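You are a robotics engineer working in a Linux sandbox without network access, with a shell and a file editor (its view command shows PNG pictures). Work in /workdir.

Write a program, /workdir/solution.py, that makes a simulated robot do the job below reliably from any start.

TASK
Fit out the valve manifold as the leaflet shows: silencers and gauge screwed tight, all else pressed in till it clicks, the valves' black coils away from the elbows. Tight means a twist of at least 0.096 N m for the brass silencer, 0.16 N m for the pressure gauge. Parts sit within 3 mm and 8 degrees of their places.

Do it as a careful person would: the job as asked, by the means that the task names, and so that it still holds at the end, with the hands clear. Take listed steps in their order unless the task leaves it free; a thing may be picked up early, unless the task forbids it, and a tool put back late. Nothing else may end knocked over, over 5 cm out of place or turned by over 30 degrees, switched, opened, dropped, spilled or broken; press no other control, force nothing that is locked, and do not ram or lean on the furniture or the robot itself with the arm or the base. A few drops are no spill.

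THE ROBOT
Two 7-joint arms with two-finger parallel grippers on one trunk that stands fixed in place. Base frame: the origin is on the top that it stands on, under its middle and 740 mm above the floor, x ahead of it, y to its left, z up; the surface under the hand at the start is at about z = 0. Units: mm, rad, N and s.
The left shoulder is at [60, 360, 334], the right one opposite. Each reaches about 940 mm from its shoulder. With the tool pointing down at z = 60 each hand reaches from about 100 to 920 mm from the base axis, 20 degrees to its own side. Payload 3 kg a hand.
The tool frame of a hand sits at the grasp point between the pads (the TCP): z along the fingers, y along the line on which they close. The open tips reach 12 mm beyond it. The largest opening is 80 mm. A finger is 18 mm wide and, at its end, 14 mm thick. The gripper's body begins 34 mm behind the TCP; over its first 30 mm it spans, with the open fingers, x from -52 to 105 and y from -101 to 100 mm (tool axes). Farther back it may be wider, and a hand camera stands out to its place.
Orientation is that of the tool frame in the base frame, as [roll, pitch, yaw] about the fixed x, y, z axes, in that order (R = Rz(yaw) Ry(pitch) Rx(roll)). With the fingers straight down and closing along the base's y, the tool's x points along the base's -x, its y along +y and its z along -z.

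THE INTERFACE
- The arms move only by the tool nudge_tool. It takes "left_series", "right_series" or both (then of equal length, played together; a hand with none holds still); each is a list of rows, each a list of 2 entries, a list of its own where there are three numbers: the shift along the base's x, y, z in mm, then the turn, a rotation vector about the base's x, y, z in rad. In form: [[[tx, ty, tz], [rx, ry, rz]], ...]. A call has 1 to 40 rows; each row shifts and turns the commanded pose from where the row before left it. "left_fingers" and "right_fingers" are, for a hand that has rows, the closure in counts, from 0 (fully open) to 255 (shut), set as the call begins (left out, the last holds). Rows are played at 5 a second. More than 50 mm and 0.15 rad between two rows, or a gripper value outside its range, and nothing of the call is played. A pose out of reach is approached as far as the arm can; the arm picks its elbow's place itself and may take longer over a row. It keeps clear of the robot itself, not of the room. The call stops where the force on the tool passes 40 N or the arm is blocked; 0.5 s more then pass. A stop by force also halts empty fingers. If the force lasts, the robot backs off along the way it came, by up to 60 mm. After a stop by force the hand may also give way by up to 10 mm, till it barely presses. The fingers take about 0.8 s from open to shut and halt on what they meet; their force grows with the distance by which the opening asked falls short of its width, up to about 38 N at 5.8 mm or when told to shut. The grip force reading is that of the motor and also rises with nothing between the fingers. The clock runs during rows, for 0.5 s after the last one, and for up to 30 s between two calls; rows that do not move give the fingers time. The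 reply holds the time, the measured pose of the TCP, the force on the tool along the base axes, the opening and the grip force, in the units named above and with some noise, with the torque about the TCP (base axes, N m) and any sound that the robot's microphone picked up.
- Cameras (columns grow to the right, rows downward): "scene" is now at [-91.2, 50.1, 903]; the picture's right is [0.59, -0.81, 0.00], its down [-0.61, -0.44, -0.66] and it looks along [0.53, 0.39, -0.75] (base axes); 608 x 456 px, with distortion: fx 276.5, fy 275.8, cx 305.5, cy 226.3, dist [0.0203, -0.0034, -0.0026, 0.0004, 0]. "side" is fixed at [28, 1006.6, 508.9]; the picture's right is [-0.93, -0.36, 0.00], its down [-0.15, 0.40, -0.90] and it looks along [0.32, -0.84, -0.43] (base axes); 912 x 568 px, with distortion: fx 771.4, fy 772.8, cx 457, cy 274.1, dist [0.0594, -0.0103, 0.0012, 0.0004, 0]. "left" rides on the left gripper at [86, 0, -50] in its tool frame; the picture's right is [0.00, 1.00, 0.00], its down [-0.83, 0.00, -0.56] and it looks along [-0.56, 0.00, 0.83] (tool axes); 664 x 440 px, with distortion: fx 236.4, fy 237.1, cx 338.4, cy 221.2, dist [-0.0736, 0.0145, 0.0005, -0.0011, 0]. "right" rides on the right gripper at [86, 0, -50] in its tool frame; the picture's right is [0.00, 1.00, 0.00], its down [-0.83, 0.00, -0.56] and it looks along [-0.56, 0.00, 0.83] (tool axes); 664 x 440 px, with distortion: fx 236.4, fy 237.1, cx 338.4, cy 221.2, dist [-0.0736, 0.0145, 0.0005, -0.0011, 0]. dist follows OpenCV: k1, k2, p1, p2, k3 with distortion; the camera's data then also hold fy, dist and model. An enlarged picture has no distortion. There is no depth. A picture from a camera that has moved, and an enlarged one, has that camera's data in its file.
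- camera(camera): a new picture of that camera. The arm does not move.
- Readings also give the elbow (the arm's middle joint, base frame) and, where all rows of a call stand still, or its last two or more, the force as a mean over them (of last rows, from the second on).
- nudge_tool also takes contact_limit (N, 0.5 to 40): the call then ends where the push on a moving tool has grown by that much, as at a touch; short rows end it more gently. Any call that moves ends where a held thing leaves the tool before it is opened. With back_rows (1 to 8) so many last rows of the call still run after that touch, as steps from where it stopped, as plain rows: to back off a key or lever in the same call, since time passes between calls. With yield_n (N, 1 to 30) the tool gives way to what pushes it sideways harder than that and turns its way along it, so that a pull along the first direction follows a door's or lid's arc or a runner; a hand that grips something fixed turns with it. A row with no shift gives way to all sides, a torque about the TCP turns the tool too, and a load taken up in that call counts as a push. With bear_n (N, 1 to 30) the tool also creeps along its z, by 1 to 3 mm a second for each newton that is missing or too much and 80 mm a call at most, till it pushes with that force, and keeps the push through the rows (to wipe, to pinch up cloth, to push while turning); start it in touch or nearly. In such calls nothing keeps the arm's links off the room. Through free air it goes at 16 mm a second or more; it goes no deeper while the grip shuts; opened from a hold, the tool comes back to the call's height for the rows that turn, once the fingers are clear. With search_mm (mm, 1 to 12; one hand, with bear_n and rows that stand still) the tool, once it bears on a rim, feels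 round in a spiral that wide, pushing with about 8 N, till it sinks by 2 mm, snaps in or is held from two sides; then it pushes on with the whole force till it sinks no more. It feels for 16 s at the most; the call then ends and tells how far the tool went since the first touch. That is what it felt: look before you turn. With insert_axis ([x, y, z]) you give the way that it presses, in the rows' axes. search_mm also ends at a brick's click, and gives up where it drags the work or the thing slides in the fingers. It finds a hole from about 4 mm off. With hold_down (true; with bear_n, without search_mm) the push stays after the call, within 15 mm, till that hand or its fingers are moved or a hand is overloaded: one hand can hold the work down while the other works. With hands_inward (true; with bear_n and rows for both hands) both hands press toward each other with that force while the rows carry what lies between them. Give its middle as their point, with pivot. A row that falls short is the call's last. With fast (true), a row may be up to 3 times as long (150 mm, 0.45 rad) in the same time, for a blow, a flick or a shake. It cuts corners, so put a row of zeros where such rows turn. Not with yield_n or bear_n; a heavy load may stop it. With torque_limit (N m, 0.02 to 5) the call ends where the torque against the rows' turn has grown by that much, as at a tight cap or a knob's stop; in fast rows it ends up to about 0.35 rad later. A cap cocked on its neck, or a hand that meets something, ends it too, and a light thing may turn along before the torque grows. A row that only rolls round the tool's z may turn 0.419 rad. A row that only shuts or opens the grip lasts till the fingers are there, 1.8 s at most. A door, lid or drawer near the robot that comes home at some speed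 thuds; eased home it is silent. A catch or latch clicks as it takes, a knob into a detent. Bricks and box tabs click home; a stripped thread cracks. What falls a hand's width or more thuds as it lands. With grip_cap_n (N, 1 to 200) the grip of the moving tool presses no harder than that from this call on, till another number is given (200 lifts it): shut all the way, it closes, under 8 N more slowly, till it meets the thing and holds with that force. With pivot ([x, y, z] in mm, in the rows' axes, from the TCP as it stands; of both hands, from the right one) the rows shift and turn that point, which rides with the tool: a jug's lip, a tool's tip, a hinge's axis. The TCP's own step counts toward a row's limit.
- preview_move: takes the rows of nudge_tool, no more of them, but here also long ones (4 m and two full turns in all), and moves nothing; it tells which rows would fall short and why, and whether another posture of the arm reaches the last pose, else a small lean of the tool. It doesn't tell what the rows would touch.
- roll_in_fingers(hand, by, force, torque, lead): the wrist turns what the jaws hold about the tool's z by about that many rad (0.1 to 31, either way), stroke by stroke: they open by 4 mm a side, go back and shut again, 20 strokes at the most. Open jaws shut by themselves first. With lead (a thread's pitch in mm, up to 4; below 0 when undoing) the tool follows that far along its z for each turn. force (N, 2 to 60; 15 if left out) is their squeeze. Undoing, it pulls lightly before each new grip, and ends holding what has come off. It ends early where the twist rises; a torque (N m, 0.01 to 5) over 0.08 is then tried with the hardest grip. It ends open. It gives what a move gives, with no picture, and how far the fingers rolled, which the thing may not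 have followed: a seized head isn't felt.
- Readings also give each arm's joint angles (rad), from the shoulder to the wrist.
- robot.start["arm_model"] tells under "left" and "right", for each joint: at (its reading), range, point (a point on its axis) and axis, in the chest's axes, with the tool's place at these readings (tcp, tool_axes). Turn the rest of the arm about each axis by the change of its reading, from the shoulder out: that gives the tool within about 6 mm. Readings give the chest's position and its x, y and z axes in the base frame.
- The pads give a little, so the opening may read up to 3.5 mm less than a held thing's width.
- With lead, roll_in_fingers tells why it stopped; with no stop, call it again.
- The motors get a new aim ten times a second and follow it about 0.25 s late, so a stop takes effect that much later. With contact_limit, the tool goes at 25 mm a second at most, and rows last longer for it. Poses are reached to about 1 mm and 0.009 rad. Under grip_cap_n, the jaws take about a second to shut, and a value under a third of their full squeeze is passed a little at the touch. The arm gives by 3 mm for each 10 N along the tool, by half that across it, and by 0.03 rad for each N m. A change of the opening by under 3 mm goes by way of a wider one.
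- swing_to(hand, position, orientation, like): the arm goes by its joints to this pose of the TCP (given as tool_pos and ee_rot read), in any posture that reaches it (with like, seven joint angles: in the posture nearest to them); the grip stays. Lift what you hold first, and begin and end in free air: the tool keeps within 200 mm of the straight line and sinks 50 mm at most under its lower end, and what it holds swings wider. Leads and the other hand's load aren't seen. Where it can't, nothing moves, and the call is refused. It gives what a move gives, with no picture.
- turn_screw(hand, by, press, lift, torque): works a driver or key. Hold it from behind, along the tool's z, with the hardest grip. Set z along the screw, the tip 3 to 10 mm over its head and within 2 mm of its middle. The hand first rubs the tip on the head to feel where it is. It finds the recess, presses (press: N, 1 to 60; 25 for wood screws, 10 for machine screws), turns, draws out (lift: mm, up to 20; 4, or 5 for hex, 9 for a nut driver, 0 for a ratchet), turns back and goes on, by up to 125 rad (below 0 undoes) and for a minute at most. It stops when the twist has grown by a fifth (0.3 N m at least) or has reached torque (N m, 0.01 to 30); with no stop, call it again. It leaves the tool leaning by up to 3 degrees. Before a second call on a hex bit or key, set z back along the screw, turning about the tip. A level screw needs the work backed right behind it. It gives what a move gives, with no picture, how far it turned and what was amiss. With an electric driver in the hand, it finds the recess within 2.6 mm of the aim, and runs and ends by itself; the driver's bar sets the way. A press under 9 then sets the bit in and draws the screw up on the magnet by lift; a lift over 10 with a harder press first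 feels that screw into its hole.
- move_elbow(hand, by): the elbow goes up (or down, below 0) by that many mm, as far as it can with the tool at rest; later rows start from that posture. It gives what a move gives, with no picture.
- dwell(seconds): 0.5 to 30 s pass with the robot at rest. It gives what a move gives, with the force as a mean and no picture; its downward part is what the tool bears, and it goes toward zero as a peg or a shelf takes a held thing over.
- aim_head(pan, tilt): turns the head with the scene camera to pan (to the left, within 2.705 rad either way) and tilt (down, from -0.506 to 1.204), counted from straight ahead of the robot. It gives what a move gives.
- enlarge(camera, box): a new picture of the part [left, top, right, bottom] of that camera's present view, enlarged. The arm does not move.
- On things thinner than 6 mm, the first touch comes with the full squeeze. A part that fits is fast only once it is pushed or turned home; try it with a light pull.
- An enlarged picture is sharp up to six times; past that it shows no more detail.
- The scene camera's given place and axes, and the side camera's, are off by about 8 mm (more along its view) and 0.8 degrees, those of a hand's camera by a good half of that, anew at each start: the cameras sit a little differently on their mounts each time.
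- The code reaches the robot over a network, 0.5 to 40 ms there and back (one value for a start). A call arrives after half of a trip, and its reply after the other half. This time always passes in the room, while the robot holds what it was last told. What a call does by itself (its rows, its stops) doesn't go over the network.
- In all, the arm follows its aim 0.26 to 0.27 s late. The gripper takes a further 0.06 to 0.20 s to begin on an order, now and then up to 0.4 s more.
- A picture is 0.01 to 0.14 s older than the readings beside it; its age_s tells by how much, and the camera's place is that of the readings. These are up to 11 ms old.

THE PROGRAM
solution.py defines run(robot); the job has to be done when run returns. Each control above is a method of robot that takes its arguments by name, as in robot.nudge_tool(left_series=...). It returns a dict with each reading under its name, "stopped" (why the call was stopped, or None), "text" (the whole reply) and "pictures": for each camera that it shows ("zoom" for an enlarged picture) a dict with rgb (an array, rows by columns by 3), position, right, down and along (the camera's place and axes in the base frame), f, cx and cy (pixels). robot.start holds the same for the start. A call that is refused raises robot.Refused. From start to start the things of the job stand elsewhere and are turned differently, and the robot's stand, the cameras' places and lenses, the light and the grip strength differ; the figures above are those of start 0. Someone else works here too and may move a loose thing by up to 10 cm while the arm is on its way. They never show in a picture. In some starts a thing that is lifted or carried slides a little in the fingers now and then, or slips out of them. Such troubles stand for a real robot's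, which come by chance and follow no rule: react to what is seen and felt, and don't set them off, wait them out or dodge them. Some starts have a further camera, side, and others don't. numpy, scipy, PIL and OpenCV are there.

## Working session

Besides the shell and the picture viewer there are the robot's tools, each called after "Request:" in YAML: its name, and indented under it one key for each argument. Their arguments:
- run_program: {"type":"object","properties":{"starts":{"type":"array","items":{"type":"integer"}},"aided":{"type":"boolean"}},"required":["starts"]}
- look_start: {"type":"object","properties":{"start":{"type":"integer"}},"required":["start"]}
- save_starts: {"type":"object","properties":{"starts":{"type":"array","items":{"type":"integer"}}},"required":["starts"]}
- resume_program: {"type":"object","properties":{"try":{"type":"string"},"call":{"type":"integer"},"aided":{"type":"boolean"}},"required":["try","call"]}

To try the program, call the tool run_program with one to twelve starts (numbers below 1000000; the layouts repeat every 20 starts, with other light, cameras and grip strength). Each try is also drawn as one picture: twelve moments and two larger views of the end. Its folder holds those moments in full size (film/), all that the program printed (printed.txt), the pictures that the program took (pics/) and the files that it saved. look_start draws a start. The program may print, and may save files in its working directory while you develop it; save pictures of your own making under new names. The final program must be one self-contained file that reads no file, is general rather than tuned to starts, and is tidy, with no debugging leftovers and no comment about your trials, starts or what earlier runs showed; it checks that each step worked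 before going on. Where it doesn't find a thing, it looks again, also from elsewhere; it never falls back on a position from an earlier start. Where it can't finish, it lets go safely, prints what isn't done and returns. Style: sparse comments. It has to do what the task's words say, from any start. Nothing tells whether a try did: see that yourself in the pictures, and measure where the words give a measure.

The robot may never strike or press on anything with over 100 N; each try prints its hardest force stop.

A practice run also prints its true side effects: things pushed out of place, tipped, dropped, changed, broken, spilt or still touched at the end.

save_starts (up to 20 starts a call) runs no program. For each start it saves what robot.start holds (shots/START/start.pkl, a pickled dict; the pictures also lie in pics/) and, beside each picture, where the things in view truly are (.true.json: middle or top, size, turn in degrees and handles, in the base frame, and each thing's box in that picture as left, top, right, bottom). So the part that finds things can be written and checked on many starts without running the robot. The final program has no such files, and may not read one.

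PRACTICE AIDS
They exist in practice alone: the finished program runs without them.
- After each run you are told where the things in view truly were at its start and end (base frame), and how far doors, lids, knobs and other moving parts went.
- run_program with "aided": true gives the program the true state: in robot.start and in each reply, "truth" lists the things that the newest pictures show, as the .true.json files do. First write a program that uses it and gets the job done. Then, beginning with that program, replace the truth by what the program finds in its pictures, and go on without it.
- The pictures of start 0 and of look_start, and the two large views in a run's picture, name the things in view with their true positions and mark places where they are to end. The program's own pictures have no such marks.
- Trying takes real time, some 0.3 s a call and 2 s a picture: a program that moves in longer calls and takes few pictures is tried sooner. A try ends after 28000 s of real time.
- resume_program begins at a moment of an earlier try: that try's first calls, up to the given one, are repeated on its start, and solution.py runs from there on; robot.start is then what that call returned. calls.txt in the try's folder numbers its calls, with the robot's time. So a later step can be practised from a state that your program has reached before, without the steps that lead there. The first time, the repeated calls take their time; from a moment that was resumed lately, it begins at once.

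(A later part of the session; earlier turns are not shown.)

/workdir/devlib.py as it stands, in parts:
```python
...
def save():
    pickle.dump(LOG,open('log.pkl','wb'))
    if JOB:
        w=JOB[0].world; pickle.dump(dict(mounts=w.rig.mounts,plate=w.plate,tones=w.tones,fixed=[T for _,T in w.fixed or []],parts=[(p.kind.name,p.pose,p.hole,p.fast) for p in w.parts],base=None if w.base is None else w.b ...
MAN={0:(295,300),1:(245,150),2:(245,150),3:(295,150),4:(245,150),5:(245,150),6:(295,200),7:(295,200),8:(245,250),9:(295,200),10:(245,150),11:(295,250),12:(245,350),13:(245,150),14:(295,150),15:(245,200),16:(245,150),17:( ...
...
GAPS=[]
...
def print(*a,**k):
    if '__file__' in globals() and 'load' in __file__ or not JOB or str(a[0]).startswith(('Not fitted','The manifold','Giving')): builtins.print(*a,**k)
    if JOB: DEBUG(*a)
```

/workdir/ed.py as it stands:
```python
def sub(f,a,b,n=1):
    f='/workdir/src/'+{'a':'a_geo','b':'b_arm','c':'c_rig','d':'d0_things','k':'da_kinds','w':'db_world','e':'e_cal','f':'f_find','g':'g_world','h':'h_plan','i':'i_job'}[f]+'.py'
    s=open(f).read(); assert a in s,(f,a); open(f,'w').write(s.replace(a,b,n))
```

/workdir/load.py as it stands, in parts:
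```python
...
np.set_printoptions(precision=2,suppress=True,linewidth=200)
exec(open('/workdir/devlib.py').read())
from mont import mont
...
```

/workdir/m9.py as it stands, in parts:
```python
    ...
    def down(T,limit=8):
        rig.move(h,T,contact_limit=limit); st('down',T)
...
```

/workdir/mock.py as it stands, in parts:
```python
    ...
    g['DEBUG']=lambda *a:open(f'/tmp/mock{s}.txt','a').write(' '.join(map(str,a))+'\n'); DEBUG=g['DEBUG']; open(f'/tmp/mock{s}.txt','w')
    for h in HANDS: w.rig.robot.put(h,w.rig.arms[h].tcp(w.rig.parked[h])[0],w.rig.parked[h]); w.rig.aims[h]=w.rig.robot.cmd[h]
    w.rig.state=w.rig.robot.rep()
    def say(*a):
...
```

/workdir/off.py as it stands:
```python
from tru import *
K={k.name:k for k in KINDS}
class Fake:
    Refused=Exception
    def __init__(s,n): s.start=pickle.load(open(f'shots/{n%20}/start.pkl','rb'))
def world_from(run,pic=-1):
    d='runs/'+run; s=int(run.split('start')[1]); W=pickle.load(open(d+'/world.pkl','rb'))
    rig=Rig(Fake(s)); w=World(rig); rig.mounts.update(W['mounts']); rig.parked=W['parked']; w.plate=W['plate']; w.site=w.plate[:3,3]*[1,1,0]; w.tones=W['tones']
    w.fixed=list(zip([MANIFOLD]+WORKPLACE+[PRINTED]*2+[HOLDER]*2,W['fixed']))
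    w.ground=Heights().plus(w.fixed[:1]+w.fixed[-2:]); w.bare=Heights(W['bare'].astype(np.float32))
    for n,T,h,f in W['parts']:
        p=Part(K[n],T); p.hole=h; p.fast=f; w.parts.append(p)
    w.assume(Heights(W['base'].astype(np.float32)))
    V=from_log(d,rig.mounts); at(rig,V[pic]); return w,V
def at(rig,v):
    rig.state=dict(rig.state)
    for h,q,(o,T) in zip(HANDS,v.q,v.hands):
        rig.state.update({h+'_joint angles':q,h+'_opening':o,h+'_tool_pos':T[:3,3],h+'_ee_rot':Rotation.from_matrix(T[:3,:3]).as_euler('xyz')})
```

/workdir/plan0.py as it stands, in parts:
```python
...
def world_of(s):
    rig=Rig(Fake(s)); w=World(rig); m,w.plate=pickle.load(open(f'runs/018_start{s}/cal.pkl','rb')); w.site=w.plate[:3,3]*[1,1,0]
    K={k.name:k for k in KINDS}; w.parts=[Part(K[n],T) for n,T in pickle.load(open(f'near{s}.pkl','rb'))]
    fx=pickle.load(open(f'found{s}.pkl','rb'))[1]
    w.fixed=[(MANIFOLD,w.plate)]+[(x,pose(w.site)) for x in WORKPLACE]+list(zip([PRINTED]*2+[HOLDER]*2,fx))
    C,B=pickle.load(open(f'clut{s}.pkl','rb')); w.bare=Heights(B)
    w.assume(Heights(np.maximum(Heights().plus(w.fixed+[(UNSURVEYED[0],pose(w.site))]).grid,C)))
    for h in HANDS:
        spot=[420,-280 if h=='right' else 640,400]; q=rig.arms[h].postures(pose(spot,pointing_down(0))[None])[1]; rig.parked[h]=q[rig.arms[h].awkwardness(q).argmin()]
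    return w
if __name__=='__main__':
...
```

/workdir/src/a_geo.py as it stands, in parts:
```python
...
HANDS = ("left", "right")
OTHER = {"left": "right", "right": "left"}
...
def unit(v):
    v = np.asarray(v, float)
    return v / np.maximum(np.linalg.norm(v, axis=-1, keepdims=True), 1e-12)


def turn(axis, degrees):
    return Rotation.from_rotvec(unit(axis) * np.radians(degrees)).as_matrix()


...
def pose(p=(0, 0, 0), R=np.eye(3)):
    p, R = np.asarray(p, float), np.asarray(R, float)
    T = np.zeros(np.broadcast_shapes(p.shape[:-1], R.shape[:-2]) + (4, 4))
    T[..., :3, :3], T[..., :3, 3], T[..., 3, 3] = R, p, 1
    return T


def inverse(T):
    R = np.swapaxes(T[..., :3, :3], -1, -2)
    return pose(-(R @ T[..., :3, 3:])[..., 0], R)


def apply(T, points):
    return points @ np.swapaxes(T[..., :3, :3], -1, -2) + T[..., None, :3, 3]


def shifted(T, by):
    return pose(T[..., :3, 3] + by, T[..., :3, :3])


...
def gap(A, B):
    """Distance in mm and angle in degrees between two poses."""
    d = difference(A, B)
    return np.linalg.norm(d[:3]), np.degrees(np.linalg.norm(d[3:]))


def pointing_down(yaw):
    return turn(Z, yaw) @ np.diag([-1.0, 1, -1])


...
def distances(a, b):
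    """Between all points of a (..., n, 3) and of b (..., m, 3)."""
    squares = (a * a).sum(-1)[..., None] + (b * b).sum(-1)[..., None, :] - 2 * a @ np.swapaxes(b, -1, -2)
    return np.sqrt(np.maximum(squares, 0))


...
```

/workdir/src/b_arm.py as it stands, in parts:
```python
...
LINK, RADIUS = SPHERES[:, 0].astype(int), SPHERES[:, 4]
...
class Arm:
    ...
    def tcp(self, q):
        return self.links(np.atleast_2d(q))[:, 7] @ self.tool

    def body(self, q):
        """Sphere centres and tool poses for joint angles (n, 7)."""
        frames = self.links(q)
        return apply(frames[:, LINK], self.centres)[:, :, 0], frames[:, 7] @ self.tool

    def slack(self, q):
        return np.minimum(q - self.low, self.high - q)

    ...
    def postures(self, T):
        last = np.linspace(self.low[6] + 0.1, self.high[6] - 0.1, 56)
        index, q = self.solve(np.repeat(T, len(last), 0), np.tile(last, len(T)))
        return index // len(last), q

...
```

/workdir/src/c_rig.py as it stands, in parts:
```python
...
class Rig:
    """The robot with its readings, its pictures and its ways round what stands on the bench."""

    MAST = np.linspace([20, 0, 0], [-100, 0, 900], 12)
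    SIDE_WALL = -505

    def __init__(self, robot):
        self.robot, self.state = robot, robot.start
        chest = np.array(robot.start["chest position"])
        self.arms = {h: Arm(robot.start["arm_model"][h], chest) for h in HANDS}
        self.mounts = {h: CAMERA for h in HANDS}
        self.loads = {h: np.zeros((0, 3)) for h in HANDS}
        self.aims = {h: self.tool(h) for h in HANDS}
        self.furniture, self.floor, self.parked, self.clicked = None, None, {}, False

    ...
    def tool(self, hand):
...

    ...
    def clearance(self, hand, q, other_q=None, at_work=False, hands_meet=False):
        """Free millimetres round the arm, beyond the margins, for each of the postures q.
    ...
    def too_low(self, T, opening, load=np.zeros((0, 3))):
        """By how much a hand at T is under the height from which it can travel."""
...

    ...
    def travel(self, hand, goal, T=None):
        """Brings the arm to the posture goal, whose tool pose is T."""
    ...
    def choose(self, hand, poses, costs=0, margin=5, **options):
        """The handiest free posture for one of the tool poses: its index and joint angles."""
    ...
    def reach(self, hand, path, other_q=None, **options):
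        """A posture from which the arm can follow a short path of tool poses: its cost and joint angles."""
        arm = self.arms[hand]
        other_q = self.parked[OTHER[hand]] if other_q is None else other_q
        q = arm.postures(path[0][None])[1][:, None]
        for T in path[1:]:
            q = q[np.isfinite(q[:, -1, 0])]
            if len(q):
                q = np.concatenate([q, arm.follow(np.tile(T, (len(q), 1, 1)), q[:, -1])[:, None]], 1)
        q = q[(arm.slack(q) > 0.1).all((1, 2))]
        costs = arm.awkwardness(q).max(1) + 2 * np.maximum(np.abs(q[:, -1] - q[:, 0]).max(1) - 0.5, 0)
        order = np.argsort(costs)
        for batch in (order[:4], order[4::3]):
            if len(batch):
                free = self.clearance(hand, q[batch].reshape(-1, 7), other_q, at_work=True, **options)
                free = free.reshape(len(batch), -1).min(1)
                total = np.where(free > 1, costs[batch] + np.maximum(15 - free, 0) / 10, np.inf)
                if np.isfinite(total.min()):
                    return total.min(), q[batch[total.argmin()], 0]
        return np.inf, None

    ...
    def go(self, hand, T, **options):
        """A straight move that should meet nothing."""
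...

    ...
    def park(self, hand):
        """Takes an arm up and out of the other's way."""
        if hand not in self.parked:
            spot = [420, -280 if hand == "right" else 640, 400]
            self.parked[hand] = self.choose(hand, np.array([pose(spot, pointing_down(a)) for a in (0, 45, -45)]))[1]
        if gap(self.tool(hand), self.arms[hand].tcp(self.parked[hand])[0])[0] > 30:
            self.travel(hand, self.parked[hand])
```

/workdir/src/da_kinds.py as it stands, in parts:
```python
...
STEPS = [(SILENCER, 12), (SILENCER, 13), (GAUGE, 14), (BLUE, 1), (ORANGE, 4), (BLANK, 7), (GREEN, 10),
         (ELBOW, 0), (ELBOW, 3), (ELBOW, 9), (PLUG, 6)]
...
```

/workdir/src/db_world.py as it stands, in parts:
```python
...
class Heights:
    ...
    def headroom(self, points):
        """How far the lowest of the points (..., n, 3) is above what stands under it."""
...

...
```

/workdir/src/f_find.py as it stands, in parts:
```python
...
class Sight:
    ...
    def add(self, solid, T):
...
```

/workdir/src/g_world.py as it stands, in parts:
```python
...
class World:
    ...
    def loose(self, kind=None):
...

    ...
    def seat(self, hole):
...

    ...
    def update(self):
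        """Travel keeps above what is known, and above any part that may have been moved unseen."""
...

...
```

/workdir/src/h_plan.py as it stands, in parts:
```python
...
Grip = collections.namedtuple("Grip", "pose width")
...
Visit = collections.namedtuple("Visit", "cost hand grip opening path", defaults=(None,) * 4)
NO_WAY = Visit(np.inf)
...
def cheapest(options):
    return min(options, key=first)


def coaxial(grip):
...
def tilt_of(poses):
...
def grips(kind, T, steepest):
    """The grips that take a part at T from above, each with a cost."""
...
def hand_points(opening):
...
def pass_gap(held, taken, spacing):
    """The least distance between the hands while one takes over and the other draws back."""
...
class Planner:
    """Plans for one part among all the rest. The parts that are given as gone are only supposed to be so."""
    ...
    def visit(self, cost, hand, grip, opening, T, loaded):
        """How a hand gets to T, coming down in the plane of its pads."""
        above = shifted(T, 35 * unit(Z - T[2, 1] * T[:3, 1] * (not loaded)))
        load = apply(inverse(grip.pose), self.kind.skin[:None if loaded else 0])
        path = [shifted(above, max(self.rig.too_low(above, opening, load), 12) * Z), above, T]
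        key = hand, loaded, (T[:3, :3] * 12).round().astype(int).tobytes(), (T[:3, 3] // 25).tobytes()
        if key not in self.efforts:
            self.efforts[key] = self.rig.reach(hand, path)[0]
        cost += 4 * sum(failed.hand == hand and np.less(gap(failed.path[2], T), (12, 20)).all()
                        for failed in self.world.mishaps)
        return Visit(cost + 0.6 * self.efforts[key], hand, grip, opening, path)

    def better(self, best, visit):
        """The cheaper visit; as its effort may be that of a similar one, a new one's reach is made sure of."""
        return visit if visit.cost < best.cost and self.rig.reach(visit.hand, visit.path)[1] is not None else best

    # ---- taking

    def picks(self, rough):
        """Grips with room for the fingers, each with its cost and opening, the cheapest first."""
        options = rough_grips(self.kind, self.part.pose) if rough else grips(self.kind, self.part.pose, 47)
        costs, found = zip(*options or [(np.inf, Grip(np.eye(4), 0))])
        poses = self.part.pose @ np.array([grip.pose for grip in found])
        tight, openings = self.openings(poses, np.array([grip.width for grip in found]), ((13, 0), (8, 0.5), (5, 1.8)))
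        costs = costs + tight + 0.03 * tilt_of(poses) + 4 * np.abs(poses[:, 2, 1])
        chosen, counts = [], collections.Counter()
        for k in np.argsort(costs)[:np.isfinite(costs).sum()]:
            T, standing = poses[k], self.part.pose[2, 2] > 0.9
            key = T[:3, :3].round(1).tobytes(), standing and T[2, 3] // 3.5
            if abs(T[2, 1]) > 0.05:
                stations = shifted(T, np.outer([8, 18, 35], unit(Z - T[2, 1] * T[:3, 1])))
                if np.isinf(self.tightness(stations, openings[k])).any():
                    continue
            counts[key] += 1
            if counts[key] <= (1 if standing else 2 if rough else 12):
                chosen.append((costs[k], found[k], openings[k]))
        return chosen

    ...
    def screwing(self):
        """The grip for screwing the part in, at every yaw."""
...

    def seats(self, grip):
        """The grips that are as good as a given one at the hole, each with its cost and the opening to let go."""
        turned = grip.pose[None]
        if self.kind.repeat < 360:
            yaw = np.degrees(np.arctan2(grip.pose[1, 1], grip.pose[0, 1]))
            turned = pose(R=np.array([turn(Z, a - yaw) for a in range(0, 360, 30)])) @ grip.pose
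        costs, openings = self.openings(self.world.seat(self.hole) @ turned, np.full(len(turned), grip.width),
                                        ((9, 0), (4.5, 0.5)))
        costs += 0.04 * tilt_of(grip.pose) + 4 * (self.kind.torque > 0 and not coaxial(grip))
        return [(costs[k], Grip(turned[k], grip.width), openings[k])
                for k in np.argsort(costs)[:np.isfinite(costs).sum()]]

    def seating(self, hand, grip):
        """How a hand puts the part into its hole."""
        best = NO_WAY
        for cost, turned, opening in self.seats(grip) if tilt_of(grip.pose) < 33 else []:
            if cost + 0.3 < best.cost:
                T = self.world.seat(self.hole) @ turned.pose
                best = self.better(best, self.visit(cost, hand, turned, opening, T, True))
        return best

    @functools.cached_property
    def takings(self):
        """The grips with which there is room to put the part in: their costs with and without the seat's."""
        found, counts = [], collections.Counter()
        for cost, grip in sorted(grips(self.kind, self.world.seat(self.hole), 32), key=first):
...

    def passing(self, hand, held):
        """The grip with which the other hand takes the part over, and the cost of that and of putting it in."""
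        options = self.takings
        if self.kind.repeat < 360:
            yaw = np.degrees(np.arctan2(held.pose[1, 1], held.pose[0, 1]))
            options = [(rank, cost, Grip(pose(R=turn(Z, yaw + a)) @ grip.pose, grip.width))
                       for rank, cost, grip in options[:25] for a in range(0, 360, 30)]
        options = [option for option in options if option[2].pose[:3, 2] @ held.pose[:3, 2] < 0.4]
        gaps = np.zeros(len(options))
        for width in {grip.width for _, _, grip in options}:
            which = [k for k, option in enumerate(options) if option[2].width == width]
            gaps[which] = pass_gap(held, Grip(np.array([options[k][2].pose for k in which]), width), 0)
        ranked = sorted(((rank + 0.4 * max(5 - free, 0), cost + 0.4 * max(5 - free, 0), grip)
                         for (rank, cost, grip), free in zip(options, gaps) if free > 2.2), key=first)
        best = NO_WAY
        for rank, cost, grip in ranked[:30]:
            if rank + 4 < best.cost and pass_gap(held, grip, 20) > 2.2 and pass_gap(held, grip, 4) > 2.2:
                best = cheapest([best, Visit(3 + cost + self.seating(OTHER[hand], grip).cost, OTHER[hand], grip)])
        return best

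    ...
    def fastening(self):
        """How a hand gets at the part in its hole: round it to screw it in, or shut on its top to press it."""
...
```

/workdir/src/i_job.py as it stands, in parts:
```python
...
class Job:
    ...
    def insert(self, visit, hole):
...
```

```bash
cd /workdir && python3 - <<'E'
from ed import sub
sub('c','''    SIDE_WALL = -505
''','''    SIDE_WALL = -505
    PARKED = {"left": np.array([0.42, -0.45, 0, 0.95, 0, 1.3, 0]), "right": np.array([0, -0.45, 0, 0.95, 0, 1.3, 0])}
''')
sub('c','self.furniture, self.floor, self.parked, self.clicked = None, None, {}, False','self.furniture, self.floor, self.clicked = None, None, False')
sub('c','self.parked[OTHER[hand]] if','self.PARKED[OTHER[hand]] if')
sub('c','''        if hand not in self.parked:
            spot = [420, -280 if hand == "right" else 640, 400]
            self.parked[hand] = self.choose(hand, np.array([pose(spot, pointing_down(a)) for a in (0, 45, -45)]))[1]
        if gap(self.tool(hand), self.arms[hand].tcp(self.parked[hand])[0])[0] > 30:
            self.travel(hand, self.parked[hand])''','''        if gap(self.tool(hand), self.arms[hand].tcp(self.PARKED[hand])[0])[0] > 30:
            self.travel(hand, self.PARKED[hand])''')
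sub('h','''        above = shifted(T, 35 * unit(Z - T[2, 1] * T[:3, 1] * (not loaded)))
        load = apply(inverse(grip.pose), self.kind.skin[:None if loaded else 0])
        path = [shifted(above, max(self.rig.too_low(above, opening, load), 12) * Z), above, T]
        key = hand, loaded, (T[:3, :3] * 12).round().astype(int).tobytes(), (T[:3, 3] // 25).tobytes()
        if key not in self.efforts:
            self.efforts[key] = self.rig.reach(hand, path)[0]
        cost += 4 * sum(failed.hand == hand and np.less(gap(failed.path[2], T), (12, 20)).all()
                        for failed in self.world.mishaps)
        return Visit(cost + 0.6 * self.efforts[key], hand, grip, opening, path)
''','''        load = apply(inverse(grip.pose), self.kind.skin[:None if loaded else 0])
        outward = (T[:3, 3] - self.rig.arms[hand].shoulder) * [1, 1, 0]
        cost += 4 * sum(failed.hand == hand and np.less(gap(failed.path[2], T), (12, 20)).all()
                        for failed in self.world.mishaps)
        # Close to its own base an arm can hold the tool upright only low down.
        for rise, lean in [(35, 0)] + [(self.kind.stem + 8, 15)] * int(np.linalg.norm(outward) < 260):
            above = shifted(T, rise * unit(Z - T[2, 1] * T[:3, 1] * (not loaded)))
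            top = pose(above[:3, 3], turn(np.cross(Z, outward), lean) @ T[:3, :3])
            path = [shifted(top, max(self.rig.too_low(top, opening, load), 12) * Z), above, T]
            key = hand, loaded, lean, (T[:3, :3] * 12).round().astype(int).tobytes(), (T[:3, 3] // 25).tobytes()
            if key not in self.efforts:
                self.efforts[key] = self.rig.reach(hand, path)[0]
            if np.isfinite(self.efforts[key]):
                return Visit(cost + 0.6 * self.efforts[key] + lean / 10, hand, grip, opening, path)
        return NO_WAY
''')
import re
s=open('off.py').read().replace("rig.parked=W['parked']; ",""); open('off.py','w').write(s)
s=open('plan0.py').read(); a=s.index("    for h in HANDS:\n        spot"); b=s.index("    return w"); s=s[:a]+s[b:]; open('plan0.py','w').write(s)
s=open('mock.py').read().replace('w.rig.parked','w.rig.PARKED'); open('mock.py','w').write(s)
s=open('devlib.py').read().replace(',parked=w.rig.parked',''); open('devlib.py','w').write(s)
E
cat > /tmp/p.py <<'E'
import sys; sys.path.insert(0,'/workdir')
from plan0 import *
for s in (28,32):
  w=world_of(s); rig=w.rig
  for kind,hole in STEPS:
    p=w.loose(kind)[0]; P=Planner(w,p,hole); old=p.pose; p.pose=w.seat(hole)
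    out=[]
    for h in HANDS:
        g=P.screwing()[0] if kind.torque else P.takings[0][2]
        v=P.seating(h,g); out.append(f"{h} {v.cost:.1f} {tilt_of(v.path[0]) if v.hand else 0:.0f}")
    v=P.fastening(); print(s,kind.name,w.seat(hole)[:2,3].round(),out,'fasten',v.hand,round(v.cost,1),tilt_of(v.path[0]).round() if v.hand else 0)
    p.hole=hole; w.update()
E
python3 /tmp/p.py
```

```text
28 silencer [224. 359.] ['left inf 0', 'right 2.6 0'] fasten right 1.2 0.0
28 silencer [276. 359.] ['left 2.7 0', 'right 0.2 0'] fasten right 0.1 0.0
28 gauge [250. 147.] ['left 1.7 0', 'right 0.2 0'] fasten right 0.0 0.0
28 blue valve [249. 313.] ['left 3.8 0', 'right 0.6 0'] fasten right 0.2 0.0
28 orange valve [249. 277.] ['left 2.8 0', 'right 0.1 0'] fasten right 0.0 0.0
28 blanking module [249. 241.] ['left 1.8 0', 'right 0.1 0'] fasten right 1.0 0.0
28 green valve [249. 205.] ['left 1.9 0', 'right 0.2 0'] fasten right 0.0 0.0
28 elbow [216. 313.] ['left inf 0', 'right inf 0'] fasten right 0.7 0.0
28 elbow [216. 277.] ['left inf 0', 'right inf 0'] fasten right 0.2 0.0
28 elbow [216. 205.] ['left 2.3 0', 'right 0.0 0'] fasten right 0.0 0.0
28 plug [216. 241.] ['left inf 0', 'right 1.5 0'] fasten right 0.0 0.0
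32 silencer [224. 459.] ['left inf 0', 'right inf 0'] fasten None inf 0
32 silencer [276. 459.] ['left 2.1 0', 'right inf 0'] fasten left 1.9 0.0
32 gauge [250. 247.] ['left 2.4 0', 'right 0.1 0'] fasten right 0.0 0.0
32 blue valve [249. 413.] ['left 3.6 0', 'right inf 0'] fasten left 3.6 0.0
32 orange valve [249. 377.] ['left 4.0 0', 'right 1.0 0'] fasten right 0.7 0.0
32 blanking module [249. 341.] ['left 3.5 0', 'right 0.9 0'] fasten right 1.4 0.0
32 green valve [249. 305.] ['left 3.6 0', 'right 0.5 0'] fasten right 0.1 0.0
32 elbow [216. 413.] ['left inf 0', 'right inf 0'] fasten None inf 0
32 elbow [216. 377.] ['left inf 0', 'right inf 0'] fasten None inf 0
32 elbow [216. 305.] ['left inf 0', 'right inf 0'] fasten right 0.5 0.0
32 plug [216. 341.] ['left inf 0', 'right 2.6 0'] fasten right 1.2 0.0
```

```bash
cd /workdir && cat > /tmp/p.py <<'E'
import sys; sys.path.insert(0,'/workdir')
from plan0 import *
w=world_of(32); rig=w.rig
def best(h,T):
    a=rig.arms[h]; q=a.postures(T[None])[1]; q=q[(a.slack(q)>0.1).all(1)]
    if not len(q): return '   . '
    c=rig.clearance(h,q,rig.PARKED[OTHER[h]],at_work=True); k=c.argmax(); G=np.array([g[k] for g in GAPS])
    return f"{c[k]:3.0f}{'sfwFbpho'[G.argmin()]} "
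for p in ([224,459],[216,413],[216,377]):
  for h in HANDS:
    out=unit(np.r_[p,0]-rig.arms[h].shoulder*[1,1,0]); print(p,h,np.linalg.norm(np.r_[p,0]-rig.arms[h].shoulder*[1,1,0]).round())
    for z,lean in ((45,0),(56,0),(73,0),(90,0),(110,0),(45,15),(110,15),(110,-15),(110,30),(45,-15),(45,-30)):
        print(f" z{z:3d} l{lean:3d} ",''.join(best(h,pose([*p,z],turn(np.cross(Z,out),lean)@pointing_down(y))) for y in range(0,360,30)))
E
python3 /tmp/p.py
```

```text
[224, 459] left 192.0
 z 45 l  0   -3s -23s  -7s   5s  -9s   3s  39s  41s  39s   5s  -9s   3s 
 z 56 l  0   -2s -22s  -5s   5s  -9s   3s  40s  42s  40s   5s  -9s   3s 
 z 73 l  0    2s -16s  -1s   7s  -5s   5s  33s  33s  37s   7s  -5s   5s 
 z 90 l  0    2s -15s   1s  -0s  -1s  -2s   3s   3s   3s  -1s  -1s  -3s 
 z110 l  0   -4s -13s  -4s -10s  -6s -12s  -4s  -4s  -4s -12s  -9s -13s 
 z 45 l 15   15s  -2s  12s  18s   7s  16s  53s  55s  53s  18s   7s  16s 
 z110 l 15     .    .    .    .    .    .    .    .    .    .    .    . 
 z110 l-15     .    .    .    .    .    .    .    .    .    .    .    . 
 z110 l 30   41b  25s  36s  43s  37s  39b  41s -19s  37b  42s  37s  43s 
 z 45 l-15     .    .    .    .    .    .    .    .    .    .    .    . 
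 z 45 l-30     .    .    .    .    .    .    .    .    .    .    .    . 
[224, 459] right 835.0
 z 45 l  0     .    .    .    .    .    .    .    .    .    .    .    . 
 z 56 l  0     .    .    .    .    .    .    .    .    .    .    .    . 
 z 73 l  0     .    .    .    .    .    .    .    .    .    .    .    . 
 z 90 l  0     .    .    .    .    .    .    .    .    .    .    .    . 
 z110 l  0     .    .    .    .    .    .    .    .    .    .    .    . 
 z 45 l 15     .    .    .    .    .    .    .    .    .    .    .    . 
 z110 l 15     .    .    .    .    .    .    .    .    .    .    .    . 
 z110 l-15  -33b -31b -29b -26b -35b -33b -30b -28b -36b -34b    . -56b 
 z110 l 30     .    .    .    .    .    .    .    .    .    .    .    . 
 z 45 l-15  -38b -35b -44b -42b -39b -37b -35b -43b -41b -39b    . -62b 
 z 45 l-30  -39p -49p -20p -30p -35p -19p   4b   5p -21p -32p -35p -44b 
[216, 413] left 165.0
 z 45 l  0  -45s -51s  -6s -32s -37s -10s  11s  12s   1s -32s -37s -10s 
 z 56 l  0  -42s -48s  -5s -31s -36s  -6s  12s  13s   4s -31s -36s  -6s 
 z 73 l  0  -36s -42s  -2s -27s -31s  -8s  -3s  -2s  -0s -27s -31s  -8s 
 z 90 l  0     . -43s -35s -35s -35s -35s -35s -35s -35s -35s -35s -35s 
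 z110 l  0     .    .    .    .    .    .    .    .    .    .    .    . 
 z 45 l 15  -23s -27s   9s -16s -19s   5s  25s  26s  16s -16s -19s   5s 
 z110 l 15     .    .    .    .    .    .    .    .    .    .    .    . 
 z110 l-15     .    .    .    .    .    .    .    .    .    .    .    . 
 z110 l 30     .    .    .    .    .    .    .    .    .    .    .    . 
 z 45 l-15     .    .    .    .    .    .    .    .    .    .    .    . 
 z 45 l-30     .    .    .    .    .    .    .    .    .    .    .    . 
[216, 413] right 789.0
 z 45 l  0  -47p -53p -40b -38b -39p -33b -42b -39b -37b -35b    . -57b 
 z 56 l  0  -45p -50p -39b -36b -38p -31b -40b -38b -36b -33p    . -57b 
 z 73 l  0  -39p -45p -39b -37b -34b -32b -29b -38b -36b -34b    . -57b 
 z 90 l  0  -39p -45p -37b -34b -32b -30b -27b -36b -34b -31b    . -55b 
 z110 l  0  -35p -41p -38b -36b -34b -31b -29b -38b -35b -33b    . -56b 
 z 45 l 15     .    .    .    .    .    .    .    .    .    .    .    . 
 z110 l 15     .    .    .    .    .    .    .    .    .    .    .    . 
 z110 l-15  -49p -48p -40p -35p -36p  -7p   3b -12p -41p -36p -38p -46b 
 z110 l 30     .    .    .    .    .    .    .    .    .    .    .    . 
 z 45 l-15  -57p -56p -27p -43p -42p -14p  -3b  -1b -28p -43p -42p -41b 
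 z 45 l-30  -66p -57p -41p -52p -44p -14p  -3p -13p -43p -52p -44p -31p 
[216, 377] left 157.0
 z 45 l  0  -59s -44s -22s -45s -35s   2s   5s   3s -22s -45s -35s -21s 
 z 56 l  0     . -42s    .    . -35s   5s   6s    .    . -44s    .    . 
 z 73 l  0     .    .    .    .    .    .    .    .    .    .    .    . 
 z 90 l  0     .    .    .    .    .    .    .    .    .    .    .    . 
 z110 l  0     .    .    .    .    .    .    .    .    .    .    .    . 
 z 45 l 15  -34s -24s  -8s -27s -21s  18s  19s  18s  -8s -27s -21s  -5s 
 z110 l 15     .    .    .    .    .    .    .    .    .    .    .    . 
 z110 l-15     .    .    .    .    .    .    .    .    .    .    .    . 
 z110 l 30     .    .    .    .    .    .    .    .    .    .    .    . 
 z 45 l-15     .    .    .    .    .    .    .    .    .    .    .    . 
 z 45 l-30     .    .    .    .    .    .    .    .    .    .    .    . 
[216, 377] right 753.0
 z 45 l  0  -61p -46p -24p -47p -37p  -7b  -4b -13b -24p -47p -37p -42b 
 z 56 l  0  -58p -44p -22p -46p -37p  -8b  -6b -15b -22p -46p -37p -44b 
 z 73 l  0  -53p -39p -22p -40p -33p  -8b  -6b  -4b -23p -40p -33p -45b 
 z 90 l  0  -53p -39p -26p -38p -30p  -7b  -4b  -2b -27p -38p -32p -42b 
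 z110 l  0  -48p -35p -35p -37p -32p  -2b   0b  -3p -36p -37p -33p -38b 
 z 45 l 15     .    .    .    .    .    .    .    .    .    .    .    . 
 z110 l 15     .    .    .    .    .    .    .    .    .    .    .    . 
 z110 l-15  -53p -35p -36p -40p -30p   3p   4p -24p -38p -40p -31p -31p 
 z110 l 30     .    .    .    .    .    .    .    .    .    .    .    . 
 z 45 l-15  -62p -41p -36p -49p -38p   0p   1p  -5p -38p -49p -38p -37p 
 z 45 l-30  -65p -43p -42p -52p -38p  -4p  -2p -24p -42p -52p -38p -54p 
```

```bash
cd /workdir && cat > /tmp/p.py <<'E'
import sys; sys.path.insert(0,'/workdir')
from plan0 import *
w=world_of(32); rig=w.rig
a=rig.arms['right']
def best(T,oq):
    q=a.postures(T[None])[1]; q=q[(a.slack(q)>0.1).all(1)]
    if not len(q): return '   .      '
    c=rig.clearance('right',q,oq,at_work=True); k=c.argmax(); G=np.array([g[k] for g in GAPS])
    cen=a.body(q[k:k+1])[0][0]; oth=rig.arms['left'].body(oq[None])[0][0]
    D=distances(cen,oth)-RADIUS[:,None]-RADIUS; i,j=np.unravel_index(D.argmin(),D.shape)
    return f"{c[k]:3.0f}{'sfwFbpho'[G.argmin()]}{i:2d}/{j:<2d} "
for p in ([216,413],[216,377]):
  out=unit(np.r_[p,0]-a.shoulder*[1,1,0]); print(p)
  for z,lean in ((45,0),(110,0),(45,-15),(110,-15),(45,-30),(110,-30)):
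    print(f" z{z:3d} l{lean:3d} ",''.join(best(pose([*p,z],turn(np.cross(Z,out),lean)@pointing_down(180)),np.array([q1,q2,0,.95,0,1.3,0])) for q1,q2 in ((0,-.45),(.2,-.45),(.42,-.45),(.6,-.45),(.42,0),(.42,-.9),(0.2,-0.9),(-2.9+.2,.45))))
  for z,lx,ly in ((45,0,15),(45,0,30),(45,15,15),(45,15,30),(110,15,15),(110,15,30),(45,30,15)):
    print(f" z{z:3d} {lx} {ly} ",''.join(best(pose([*p,z],turn(X,lx)@turn(Y,ly)@pointing_down(y)),rig.PARKED['left']) for y in (0,90,150,180,210,270)))
E
python3 /tmp/p.py
```

```text
[216, 413]
 z 45 l  0  -48b20/6  -43b20/6  -42b20/4  -43b20/5  -42b20/4  -42b20/4  -43b20/6  -42b20/4  
 z110 l  0  -35b20/8  -29b20/9  -29b20/9  -29b20/9  -29b20/9  -29b20/9  -29b20/9  -29b20/9  
 z 45 l-15   -5b20/6   -3b20/4   -3b20/4   -3b20/4   -3b20/4   -3b20/4   -3b20/4   -3b20/4  
 z110 l-15  -12b20/8   -2b20/6    3b20/6   -4b23/7    3b20/6    3b20/6   -2b20/6    4b20/5  
 z 45 l-30   -3p23/6   -3p24/4   -3p24/4   -3p24/4   -3p24/4   -3p24/4   -3p24/4   -3p24/4  
 z110 l-30    1b23/8    2p24/6   -4p24/5   -8p24/5   -4p24/5   -4p24/5    2p24/6   -4p24/6  
 z 45 0 15  -27p20/5  -20p20/5  -15b20/5  -13b20/5  -11b20/5  -20p20/5  
 z 45 0 30     .         .         .         .         .         .      
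 z 45 15 15  -37p20/4  -27p20/4    6p20/4   18p20/4   18p20/4  -27p20/4  
 z 45 15 30  -14p20/4   -5p20/4   16p20/4   34p20/4   34p20/4   -5p20/4  
 z110 15 15  -31p20/9  -17p20/9   13p20/6   29p20/6   19p20/6  -17p20/6  
 z110 15 30   -8p20/7    0p20/5   22p20/5   42p20/5   45p20/5    0p20/5  
 z 45 30 15  -43p20/4  -32p20/3    4p20/3   16p20/3   15p20/3  -32p20/3  
[216, 377]
 z 45 l  0  -14b20/6  -10b20/6   -4b20/6   -2b20/4   -4b20/6   -4b20/6  -10b20/6   -4b20/5  
 z110 l  0  -27b20/8  -14b20/8    0b20/6   -3b23/7    0b20/6    0b20/6  -14b20/8    1b20/9  
 z 45 l-15    1p20/6    1p20/6    1p20/4    1p20/4    1p20/4    1p20/4    1p20/6    1p20/4  
 z110 l-15    2b20/8    9p20/8    4p20/6   -0p20/6    4p20/6    4p20/6    9p20/8    3p20/5  
 z 45 l-30   -2p23/6   -2p24/4   -2p24/4   -2p24/4   -2p24/4   -2p24/4   -2p24/4   -2p24/4  
 z110 l-30    5p23/8    7p24/6    4p24/6    1p24/5    4p24/6    4p24/6    7p24/6    4p24/5  
 z 45 0 15  -36p20/6  -29p20/6   16p20/6   17p20/6   16p20/6  -29p20/6  
 z 45 0 30  -15p20/5   -6p20/5   20p20/5   34p20/5   31p20/5   -6p20/5  
 z 45 15 15  -37p20/4  -30p20/4   16p20/4   17p20/4   15p20/4  -30p20/4  
 z 45 15 30  -15p20/4   -6p20/4   19p20/4   34p20/4   31p20/4   -6p20/4  
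 z110 15 15  -33p20/9  -21p20/9   22p20/6   28p20/6   17p20/6  -21p20/6  
 z110 15 30  -11p20/9   -1p20/6   24p20/6   44p20/6   39p20/6   -1p20/6  
 z 45 30 15  -37p24/4  -30p20/6   15p24/4   17p24/4   16p24/4  -30p20/6  
```

```bash
cd /workdir && python3 - <<'E'
from ed import sub
s=open('src/h_plan.py').read()
a=s.index("        # Close to its own base"); b=s.index("    def better")
s=s[:a]+'''        # Close to its own base an arm can hold the tool upright only low down, so it comes in from farther out.
        for rise, out in [(35, 0)] + [(self.kind.stem + 8, 35)] * int(np.linalg.norm(outward) < 230):
            above = shifted(T, rise * unit(Z - T[2, 1] * T[:3, 1] * (not loaded)))
            top = shifted(above, out * unit(outward))
            path = [shifted(top, max(self.rig.too_low(top, opening, load), 12) * Z), above, T]
            key = hand, loaded, out, (T[:3, :3] * 12).round().astype(int).tobytes(), (T[:3, 3] // 25).tobytes()
            if key not in self.efforts:
                self.efforts[key] = self.rig.reach(hand, path)[0]
            slope = np.linspace(*path[:2], 8)
            if np.isfinite(self.efforts[key]) and (not out or self.maps[3].headroom(
                    apply(slope, np.vstack([load, *hand_points(round(opening))]))).min() > 2):
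                return Visit(cost + 0.6 * self.efforts[key] + out / 25, hand, grip, opening, path)
        return NO_WAY

'''+s[b:]
open('src/h_plan.py','w').write(s)
sub('h','''        best = NO_WAY
        for rank, cost, grip in ranked[:30]:
            if rank + 4 < best.cost and pass_gap(held, grip, 20) > 2.2 and pass_gap(held, grip, 4) > 2.2:
                best = cheapest([best, Visit(3 + cost + self.seating(OTHER[hand], grip).cost, OTHER[hand], grip)])
        return best
''','''        best = NO_WAY
        for rank, cost, grip in itertools.islice((o for o in ranked if self.reaches(OTHER[hand], o[2])), 30):
            if rank + 4 < best.cost and pass_gap(held, grip, 20) > 2.2 and pass_gap(held, grip, 4) > 2.2:
                best = cheapest([best, Visit(3 + cost + self.seating(OTHER[hand], grip).cost, OTHER[hand], grip)])
        return best

    def reaches(self, hand, grip):
        """Whether a hand may get to the hole with a grip; a round part can still be turned to suit it."""
        T = self.world.seat(self.hole) @ grip.pose
        return self.kind.repeat < 360 or self.visit(0, hand, grip, grip.width + 9, T, True).hand is not None
''')
E
cat > /tmp/p.py <<'E'
import sys; sys.path.insert(0,'/workdir')
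from plan0 import *
for s in (28,32):
  w=world_of(s); rig=w.rig
  for kind,hole in STEPS:
    p=w.loose(kind)[0]; P=Planner(w,p,hole); old=p.pose; p.pose=w.seat(hole)
    out=[]; t0=time.time()
    for h in HANDS:
        ok=[(P.seating(h,g).cost+c,tilt_of(g.pose)) for r,c,g in [t for t in P.takings if P.reaches(h,t[2])][:20]]
        out.append(f"{h} {len(ok)} {np.round(min(ok,default=0),1)}")
    v=P.fastening(); print(s,kind.name,w.seat(hole)[:2,3].round(),len(P.takings),out,'fasten',v.hand,round(v.cost,1),f'{time.time()-t0:.1f}s')
    p.hole=hole; w.update()
E
python3 /tmp/p.py
```

```text
28 silencer [224. 359.] 100 ['left 20 [inf  0.]', 'right 20 [1.3 0. ]'] fasten right 1.2 13.8s
28 silencer [276. 359.] 100 ['left 20 [2.5 0. ]', 'right 20 [0.2 0. ]'] fasten right 0.1 9.1s
28 gauge [250. 147.] 100 ['left 20 [1.7 0. ]', 'right 20 [0.2 0. ]'] fasten right 0.0 15.7s
28 blue valve [249. 313.] 356 ['left 20 [3.7 0. ]', 'right 20 [0.5 0. ]'] fasten right 0.2 7.0s
28 orange valve [249. 277.] 153 ['left 20 [ 2.3 15. ]', 'right 20 [0.4 0. ]'] fasten right 0.0 6.9s
28 blanking module [249. 241.] 44 ['left 20 [2.3 0. ]', 'right 20 [0.5 0. ]'] fasten right 1.0 5.1s
28 green valve [249. 205.] 201 ['left 20 [2.1 0. ]', 'right 20 [0.4 0. ]'] fasten right 0.0 8.9s
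28 elbow [216. 313.] 38 ['left 0 0', 'right 0 0'] fasten right 0.7 4.8s
28 elbow [216. 277.] 38 ['left 0 0', 'right 14 [1.9 0. ]'] fasten right 0.2 3.4s
28 elbow [216. 205.] 154 ['left 20 [2.3 0. ]', 'right 20 [0. 0.]'] fasten right 0.0 5.8s
28 plug [216. 241.] 28 ['left 20 [5.8 0. ]', 'right 20 [1.8 0. ]'] fasten right 0.0 6.5s
32 silencer [224. 459.] 100 ['left 20 [3.8 0. ]', 'right 20 [inf  0.]'] fasten left 2.9 12.9s
32 silencer [276. 459.] 100 ['left 20 [1.9 0. ]', 'right 20 [inf  0.]'] fasten left 1.9 7.9s
32 gauge [250. 247.] 100 ['left 20 [2.4 0. ]', 'right 20 [0.1 0. ]'] fasten right 0.0 12.5s
32 blue valve [249. 413.] 356 ['left 20 [3.6 0. ]', 'right 20 [ 1.8 15. ]'] fasten left 3.6 6.9s
32 orange valve [249. 377.] 153 ['left 20 [ 3. 15.]', 'right 20 [1.4 0. ]'] fasten right 0.7 5.2s
32 blanking module [249. 341.] 44 ['left 20 [ 3.6 15. ]', 'right 20 [1.3 0. ]'] fasten right 1.4 4.1s
32 green valve [249. 305.] 186 ['left 20 [ 2.8 15. ]', 'right 20 [0.5 0. ]'] fasten right 0.1 7.0s
32 elbow [216. 413.] 22 ['left 0 0', 'right 0 0'] fasten None inf 1.4s
32 elbow [216. 377.] 18 ['left 0 0', 'right 0 0'] fasten None inf 1.5s
32 elbow [216. 305.] 104 ['left 0 0', 'right 20 [0.6 0. ]'] fasten right 0.5 3.5s
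32 plug [216. 341.] 29 ['left 20 [inf  0.]', 'right 20 [2.9 0. ]'] fasten right 1.2 3.9s
```

```bash
cd /workdir && cat > /tmp/p.py <<'E'
import sys; sys.path.insert(0,'/workdir')
from plan0 import *
def best(h,T):
    a=rig.arms[h]; q=a.postures(T[None])[1]; q=q[(a.slack(q)>0.1).all(1)]
    if not len(q): return '   . '
    c=rig.clearance(h,q,rig.PARKED[OTHER[h]],at_work=True); k=c.argmax(); G=np.array([g[k] for g in GAPS])
    return f"{c[k]:3.0f}{'sfwFbpho'[G.argmin()]} "
for s in (28,32):
  w=world_of(s); rig=w.rig
  for kind,hole in STEPS:
    p=w.loose(kind)[0]; p.pose=w.seat(hole)
    if hole in(0,):
        P=Planner(w,p,hole); seen=set()
        print(len(grips(kind,p.pose,32)))
        for r,c,g in P.takings:
            T=w.seat(hole)@g.pose; key=T[:3,:3].round(1).tobytes()
            if key in seen: continue
            seen.add(key); print(f"{r:.1f} {c:.1f} w{g.width}",T[:3,3].round(),'x',T[:3,0],'z',T[:3,2],[best(h,shifted(T,z*Z)) for h in HANDS for z in (0,35,70)])
        print(w.seat(hole))
    p.hole=hole; w.update()
E
python3 /tmp/p.py
```

```text
822
2.1 0.9 w14 [211. 313.  46.] x [-0.87  0.   -0.5 ] z [ 0.5  -0.   -0.87] ['   . ', '   . ', '   . ', '-88b ', '-82b ', '-77b ']
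2.1 0.9 w14 [211. 313.  46.] x [ 0.87 -0.    0.5 ] z [ 0.5  -0.   -0.87] ['   . ', '   . ', '   . ', '-88b ', '-82b ', '-77b ']
4.0 0.4 w14 [212. 313.  41.] x [ 0.97 -0.    0.26] z [ 0.26 -0.   -0.97] ['   . ', '   . ', '   . ', '-31b ', '-30b ', '-29b ']
4.0 0.4 w14 [212. 313.  41.] x [-0.97  0.   -0.26] z [ 0.26 -0.   -0.97] ['   . ', '   . ', '   . ', '-64p ', '-59p ', '-53p ']
4.0 0.4 w14 [212. 313.  41.] x [-0.97 -0.   -0.26] z [ 0.26  0.   -0.97] ['   . ', '   . ', '   . ', '-64p ', '-59p ', '-53p ']
5.4 2.3 w14 [219. 314.  54.] x [-0.93 -0.25 -0.26] z [ 0.25  0.07 -0.97] ['   . ', '   . ', '   . ', '-30p ', '-27p ', '-30p ']
5.4 2.3 w14 [219. 314.  54.] x [0.93 0.25 0.26] z [ 0.25  0.07 -0.97] ['   . ', '   . ', '   . ', '-18p ', '-21p ', '-31p ']
[[  1.     0.     0.   216.15]
 [ -0.     1.     0.   312.96]
 [  0.     0.     1.    26.  ]
 [  0.     0.     0.     1.  ]]
822
2.3 0.6 w14 [213. 413.  47.] x [-0.87  0.   -0.5 ] z [ 0.5   0.   -0.87] ['   . ', '   . ', '   . ', '-97b ', '-95b ', '-120b ']
2.3 0.6 w14 [213. 413.  47.] x [-0.87 -0.   -0.5 ] z [ 0.5   0.   -0.87] ['   . ', '   . ', '   . ', '-97b ', '-95b ', '-120b ']
2.5 0.3 w14 [213. 413.  43.] x [ 0.87 -0.    0.5 ] z [ 0.5  -0.   -0.87] ['   . ', '   . ', '   . ', '-96b ', '-91b ', '-120b ']
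2.5 0.3 w14 [213. 413.  43.] x [0.87 0.   0.5 ] z [ 0.5   0.   -0.87] ['   . ', '   . ', '   . ', '-96b ', '-91b ', '-120b ']
4.1 0.5 w14 [212. 413.  44.] x [-0.97  0.   -0.26] z [ 0.26  0.   -0.97] ['   . ', '   . ', '   . ', '-73b ', '-75b ', '-70b ']
4.1 0.5 w14 [212. 413.  44.] x [-0.97 -0.   -0.26] z [ 0.26  0.   -0.97] ['   . ', '   . ', '   . ', '-73b ', '-75b ', '-70b ']
5.4 2.3 w14 [219. 414.  54.] x [0.93 0.25 0.26] z [ 0.25  0.07 -0.97] ['   . ', '   . ', '   . ', '-48b ', '-57b ', '-50b ']
5.4 2.3 w14 [219. 414.  54.] x [-0.93 -0.25 -0.26] z [ 0.25  0.07 -0.97] ['   . ', '   . ', '   . ', '-62p ', '-58p ', '-56p ']
[[  1.    -0.     0.   216.05]
 [  0.     1.     0.   412.82]
 [  0.     0.     1.    26.  ]
 [  0.     0.     0.     1.  ]]
```

```bash
cd /workdir && python3 - <<'E'
s=open('src/h_plan.py').read()
a=s.index("    def seats(self, grip):"); b=s.index("    def passing")
s=s[:a]+'''    def seats(self, found):
        """For each of the grips, the tool poses that are as good at the hole, their costs and openings to let go."""
        poses = np.array([grip.pose for grip in found])[:, None]
        if self.kind.repeat < 360:
            yaws = np.degrees(np.arctan2(poses[:, 0, 1, 1], poses[:, 0, 0, 1]))
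            poses = pose(R=[[turn(Z, a - yaw) for a in range(0, 360, 30)] for yaw in yaws]) @ poses
        widths = np.repeat([grip.width for grip in found], poses.shape[1])
        costs, openings = self.openings(self.world.seat(self.hole) @ poses.reshape(-1, 4, 4), widths, ((9, 0), (4.5, 0.5)))
        more = [[0.04 * tilt_of(grip.pose) + 4 * (self.kind.torque > 0 and not coaxial(grip))] for grip in found]
        return poses, costs.reshape(len(found), -1) + more, openings.reshape(len(found), -1)

    def seating(self, hand, grip):
        """How a hand puts the part into its hole."""
        best = NO_WAY
        for held, cost, opening in sorted(zip(*(a[0] for a in self.seats([grip]))), key=lambda seat: seat[1]):
            if cost + 0.3 < best.cost and tilt_of(held) < 33:
                T = self.world.seat(self.hole) @ held
                best = self.better(best, self.visit(cost, hand, Grip(held, grip.width), opening, T, True))
        return best

    @functools.cached_property
    def takings(self):
        """The grips with which there is room to put the part in: their costs with and without the seat's."""
        costs, found = zip(*[(cost, grip) for cost, grip in grips(self.kind, self.world.seat(self.hole), 32)
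                             if self.kind.repeat == 360 or grip.pose[1, 1] > 0.999])
        ranks, chosen, counts = costs + self.seats(found)[1].min(1), [], collections.Counter()
        for k in np.argsort(ranks)[:np.isfinite(ranks).sum()]:
            key = (found[k].pose[:3, :3].round(1) + 0).tobytes()
            counts[key] += 1
            if counts[key] <= 20:
                chosen.append((ranks[k], costs[k], found[k]))
        return chosen

'''+s[b:]
s=s.replace("key = T[:3, :3].round(1).tobytes(), standing","key = (T[:3, :3].round(1) + 0).tobytes(), standing")
open('src/h_plan.py','w').write(s)
E
python3 /tmp/p.py
```

```text
822
1.8 1.3 w14 [216. 313.  50.] x [-1.  0. -0.] z [ 0. -0. -1.] ['-48s ', '   . ', '   . ', '-50p ', '-43p ', '-39p ']
1.8 1.3 w14 [216. 313.  50.] x [ 1. -0. -0.] z [-0.  0. -1.] [' 10s ', '   . ', '   . ', '  8p ', ' 15p ', ' 16p ']
1.8 1.3 w14 [216. 313.  50.] x [-1. -0. -0.] z [ 0.  0. -1.] ['-48s ', '   . ', '   . ', '-50p ', '-43p ', '-39p ']
2.1 0.9 w14 [211. 313.  46.] x [-0.87  0.   -0.5 ] z [ 0.5  -0.   -0.87] ['   . ', '   . ', '   . ', '-88b ', '-82b ', '-77b ']
2.1 0.9 w14 [211. 313.  46.] x [ 0.87 -0.    0.5 ] z [ 0.5  -0.   -0.87] ['   . ', '   . ', '   . ', '-88b ', '-82b ', '-77b ']
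2.4 1.3 w14 [215. 313.  50.] x [-0.97  0.   -0.26] z [ 0.26 -0.   -0.97] ['   . ', '   . ', '   . ', '-61p ', '-56p ', '-53p ']
2.4 1.3 w14 [215. 313.  50.] x [ 0.97 -0.    0.26] z [ 0.26 -0.   -0.97] ['   . ', '   . ', '   . ', '-27b ', '-28b ', '-24b ']
2.4 1.3 w14 [215. 313.  50.] x [-0.97 -0.   -0.26] z [ 0.26  0.   -0.97] ['   . ', '   . ', '   . ', '-61p ', '-55p ', '-53p ']
3.4 2.3 w14 [213. 313.  54.] x [-0.97  0.    0.26] z [-0.26  0.   -0.97] ['-30s ', '   . ', '   . ', '-32p ', '-27p ', '-26p ']
3.4 2.3 w14 [213. 313.  54.] x [ 0.97 -0.   -0.26] z [-0.26  0.   -0.97] [' 21s ', '   . ', '   . ', ' 19p ', ' 25p ', ' 28p ']
3.4 2.3 w14 [213. 313.  54.] x [-0.97 -0.    0.26] z [-0.26 -0.   -0.97] ['-30s ', '   . ', '   . ', '-32p ', '-27p ', '-26p ']
5.4 2.3 w14 [219. 314.  54.] x [-0.93 -0.25 -0.26] z [ 0.25  0.07 -0.97] ['   . ', '   . ', '   . ', '-30p ', '-27p ', '-30p ']
5.4 2.3 w14 [219. 314.  54.] x [0.93 0.25 0.26] z [ 0.25  0.07 -0.97] ['   . ', '   . ', '   . ', '-18p ', '-21p ', '-31p ']
[[  1.     0.     0.   216.15]
 [ -0.     1.     0.   312.96]
 [  0.     0.     1.    26.  ]
 [  0.     0.     0.     1.  ]]
822
1.8 1.3 w14 [216. 413.  50.] x [-1. -0. -0.] z [ 0.  0. -1.] ['-44s ', '-37s ', '   . ', '-46p ', '-39p ', '-36p ']
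1.8 1.3 w14 [216. 413.  50.] x [ 1.  0. -0.] z [-0. -0. -1.] [' 11s ', '-34s ', '   . ', '-40b ', '-28b ', '-30b ']
1.8 1.3 w14 [216. 413.  50.] x [-1. -0. -0.] z [ 0.  0. -1.] ['-44s ', '-37s ', '   . ', '-46p ', '-39p ', '-36p ']
1.8 1.3 w14 [216. 413.  50.] x [ 1. -0. -0.] z [-0.  0. -1.] [' 11s ', '-34s ', '   . ', '-40b ', '-28b ', '-30b ']
2.3 0.6 w14 [213. 413.  47.] x [0.87 0.   0.5 ] z [ 0.5   0.   -0.87] ['   . ', '   . ', '   . ', '-97b ', '-95b ', '-120b ']
2.3 0.6 w14 [213. 413.  47.] x [ 0.87 -0.    0.5 ] z [ 0.5  -0.   -0.87] ['   . ', '   . ', '   . ', '-97b ', '-95b ', '-120b ']
2.3 0.6 w14 [213. 413.  47.] x [-0.87  0.   -0.5 ] z [ 0.5   0.   -0.87] ['   . ', '   . ', '   . ', '-97b ', '-95b ', '-120b ']
2.3 0.6 w14 [213. 413.  47.] x [-0.87 -0.   -0.5 ] z [ 0.5   0.   -0.87] ['   . ', '   . ', '   . ', '-97b ', '-95b ', '-120b ']
2.4 1.3 w14 [215. 413.  50.] x [-0.97 -0.   -0.26] z [ 0.26  0.   -0.97] ['   . ', '   . ', '   . ', '-70b ', '-72b ', '-65b ']
2.4 1.3 w14 [215. 413.  50.] x [-0.97  0.   -0.26] z [ 0.26  0.   -0.97] ['   . ', '   . ', '   . ', '-70b ', '-72b ', '-65b ']
2.4 1.3 w14 [215. 413.  50.] x [0.97 0.   0.26] z [ 0.26  0.   -0.97] ['   . ', '   . ', '   . ', '-67b ', '-69b ', '-62b ']
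2.4 1.3 w14 [215. 413.  50.] x [ 0.97 -0.    0.26] z [ 0.26 -0.   -0.97] ['   . ', '   . ', '   . ', '-67b ', '-69b ', '-62b ']
3.4 2.3 w14 [213. 413.  54.] x [ 0.97 -0.   -0.26] z [-0.26  0.   -0.97] [' 23s ', ' 28s ', '   . ', ' -6b ', ' -2b ', ' -1b ']
3.4 2.3 w14 [213. 413.  54.] x [ 0.97  0.   -0.26] z [-0.26 -0.   -0.97] [' 23s ', ' 28s ', '   . ', ' -6b ', ' -2b ', ' -1b ']
3.4 2.3 w14 [213. 413.  54.] x [-0.97 -0.    0.26] z [-0.26 -0.   -0.97] ['-27s ', '   . ', '   . ', '-29p ', '-24p ', '-25p ']
3.4 2.3 w14 [213. 413.  54.] x [-0.97  0.    0.26] z [-0.26 -0.   -0.97] ['-27s ', '   . ', '   . ', '-29p ', '-24p ', '-25p ']
5.4 2.3 w14 [219. 414.  54.] x [0.93 0.25 0.26] z [ 0.25  0.07 -0.97] ['   . ', '   . ', '   . ', '-48b ', '-57b ', '-50b ']
5.4 2.3 w14 [219. 414.  54.] x [-0.93 -0.25 -0.26] z [ 0.25  0.07 -0.97] ['   . ', '   . ', '   . ', '-62p ', '-58p ', '-56p ']
[[  1.    -0.     0.   216.05]
 [  0.     1.     0.   412.82]
 [  0.     0.     1.    26.  ]
 [  0.     0.     0.     1.  ]]
```

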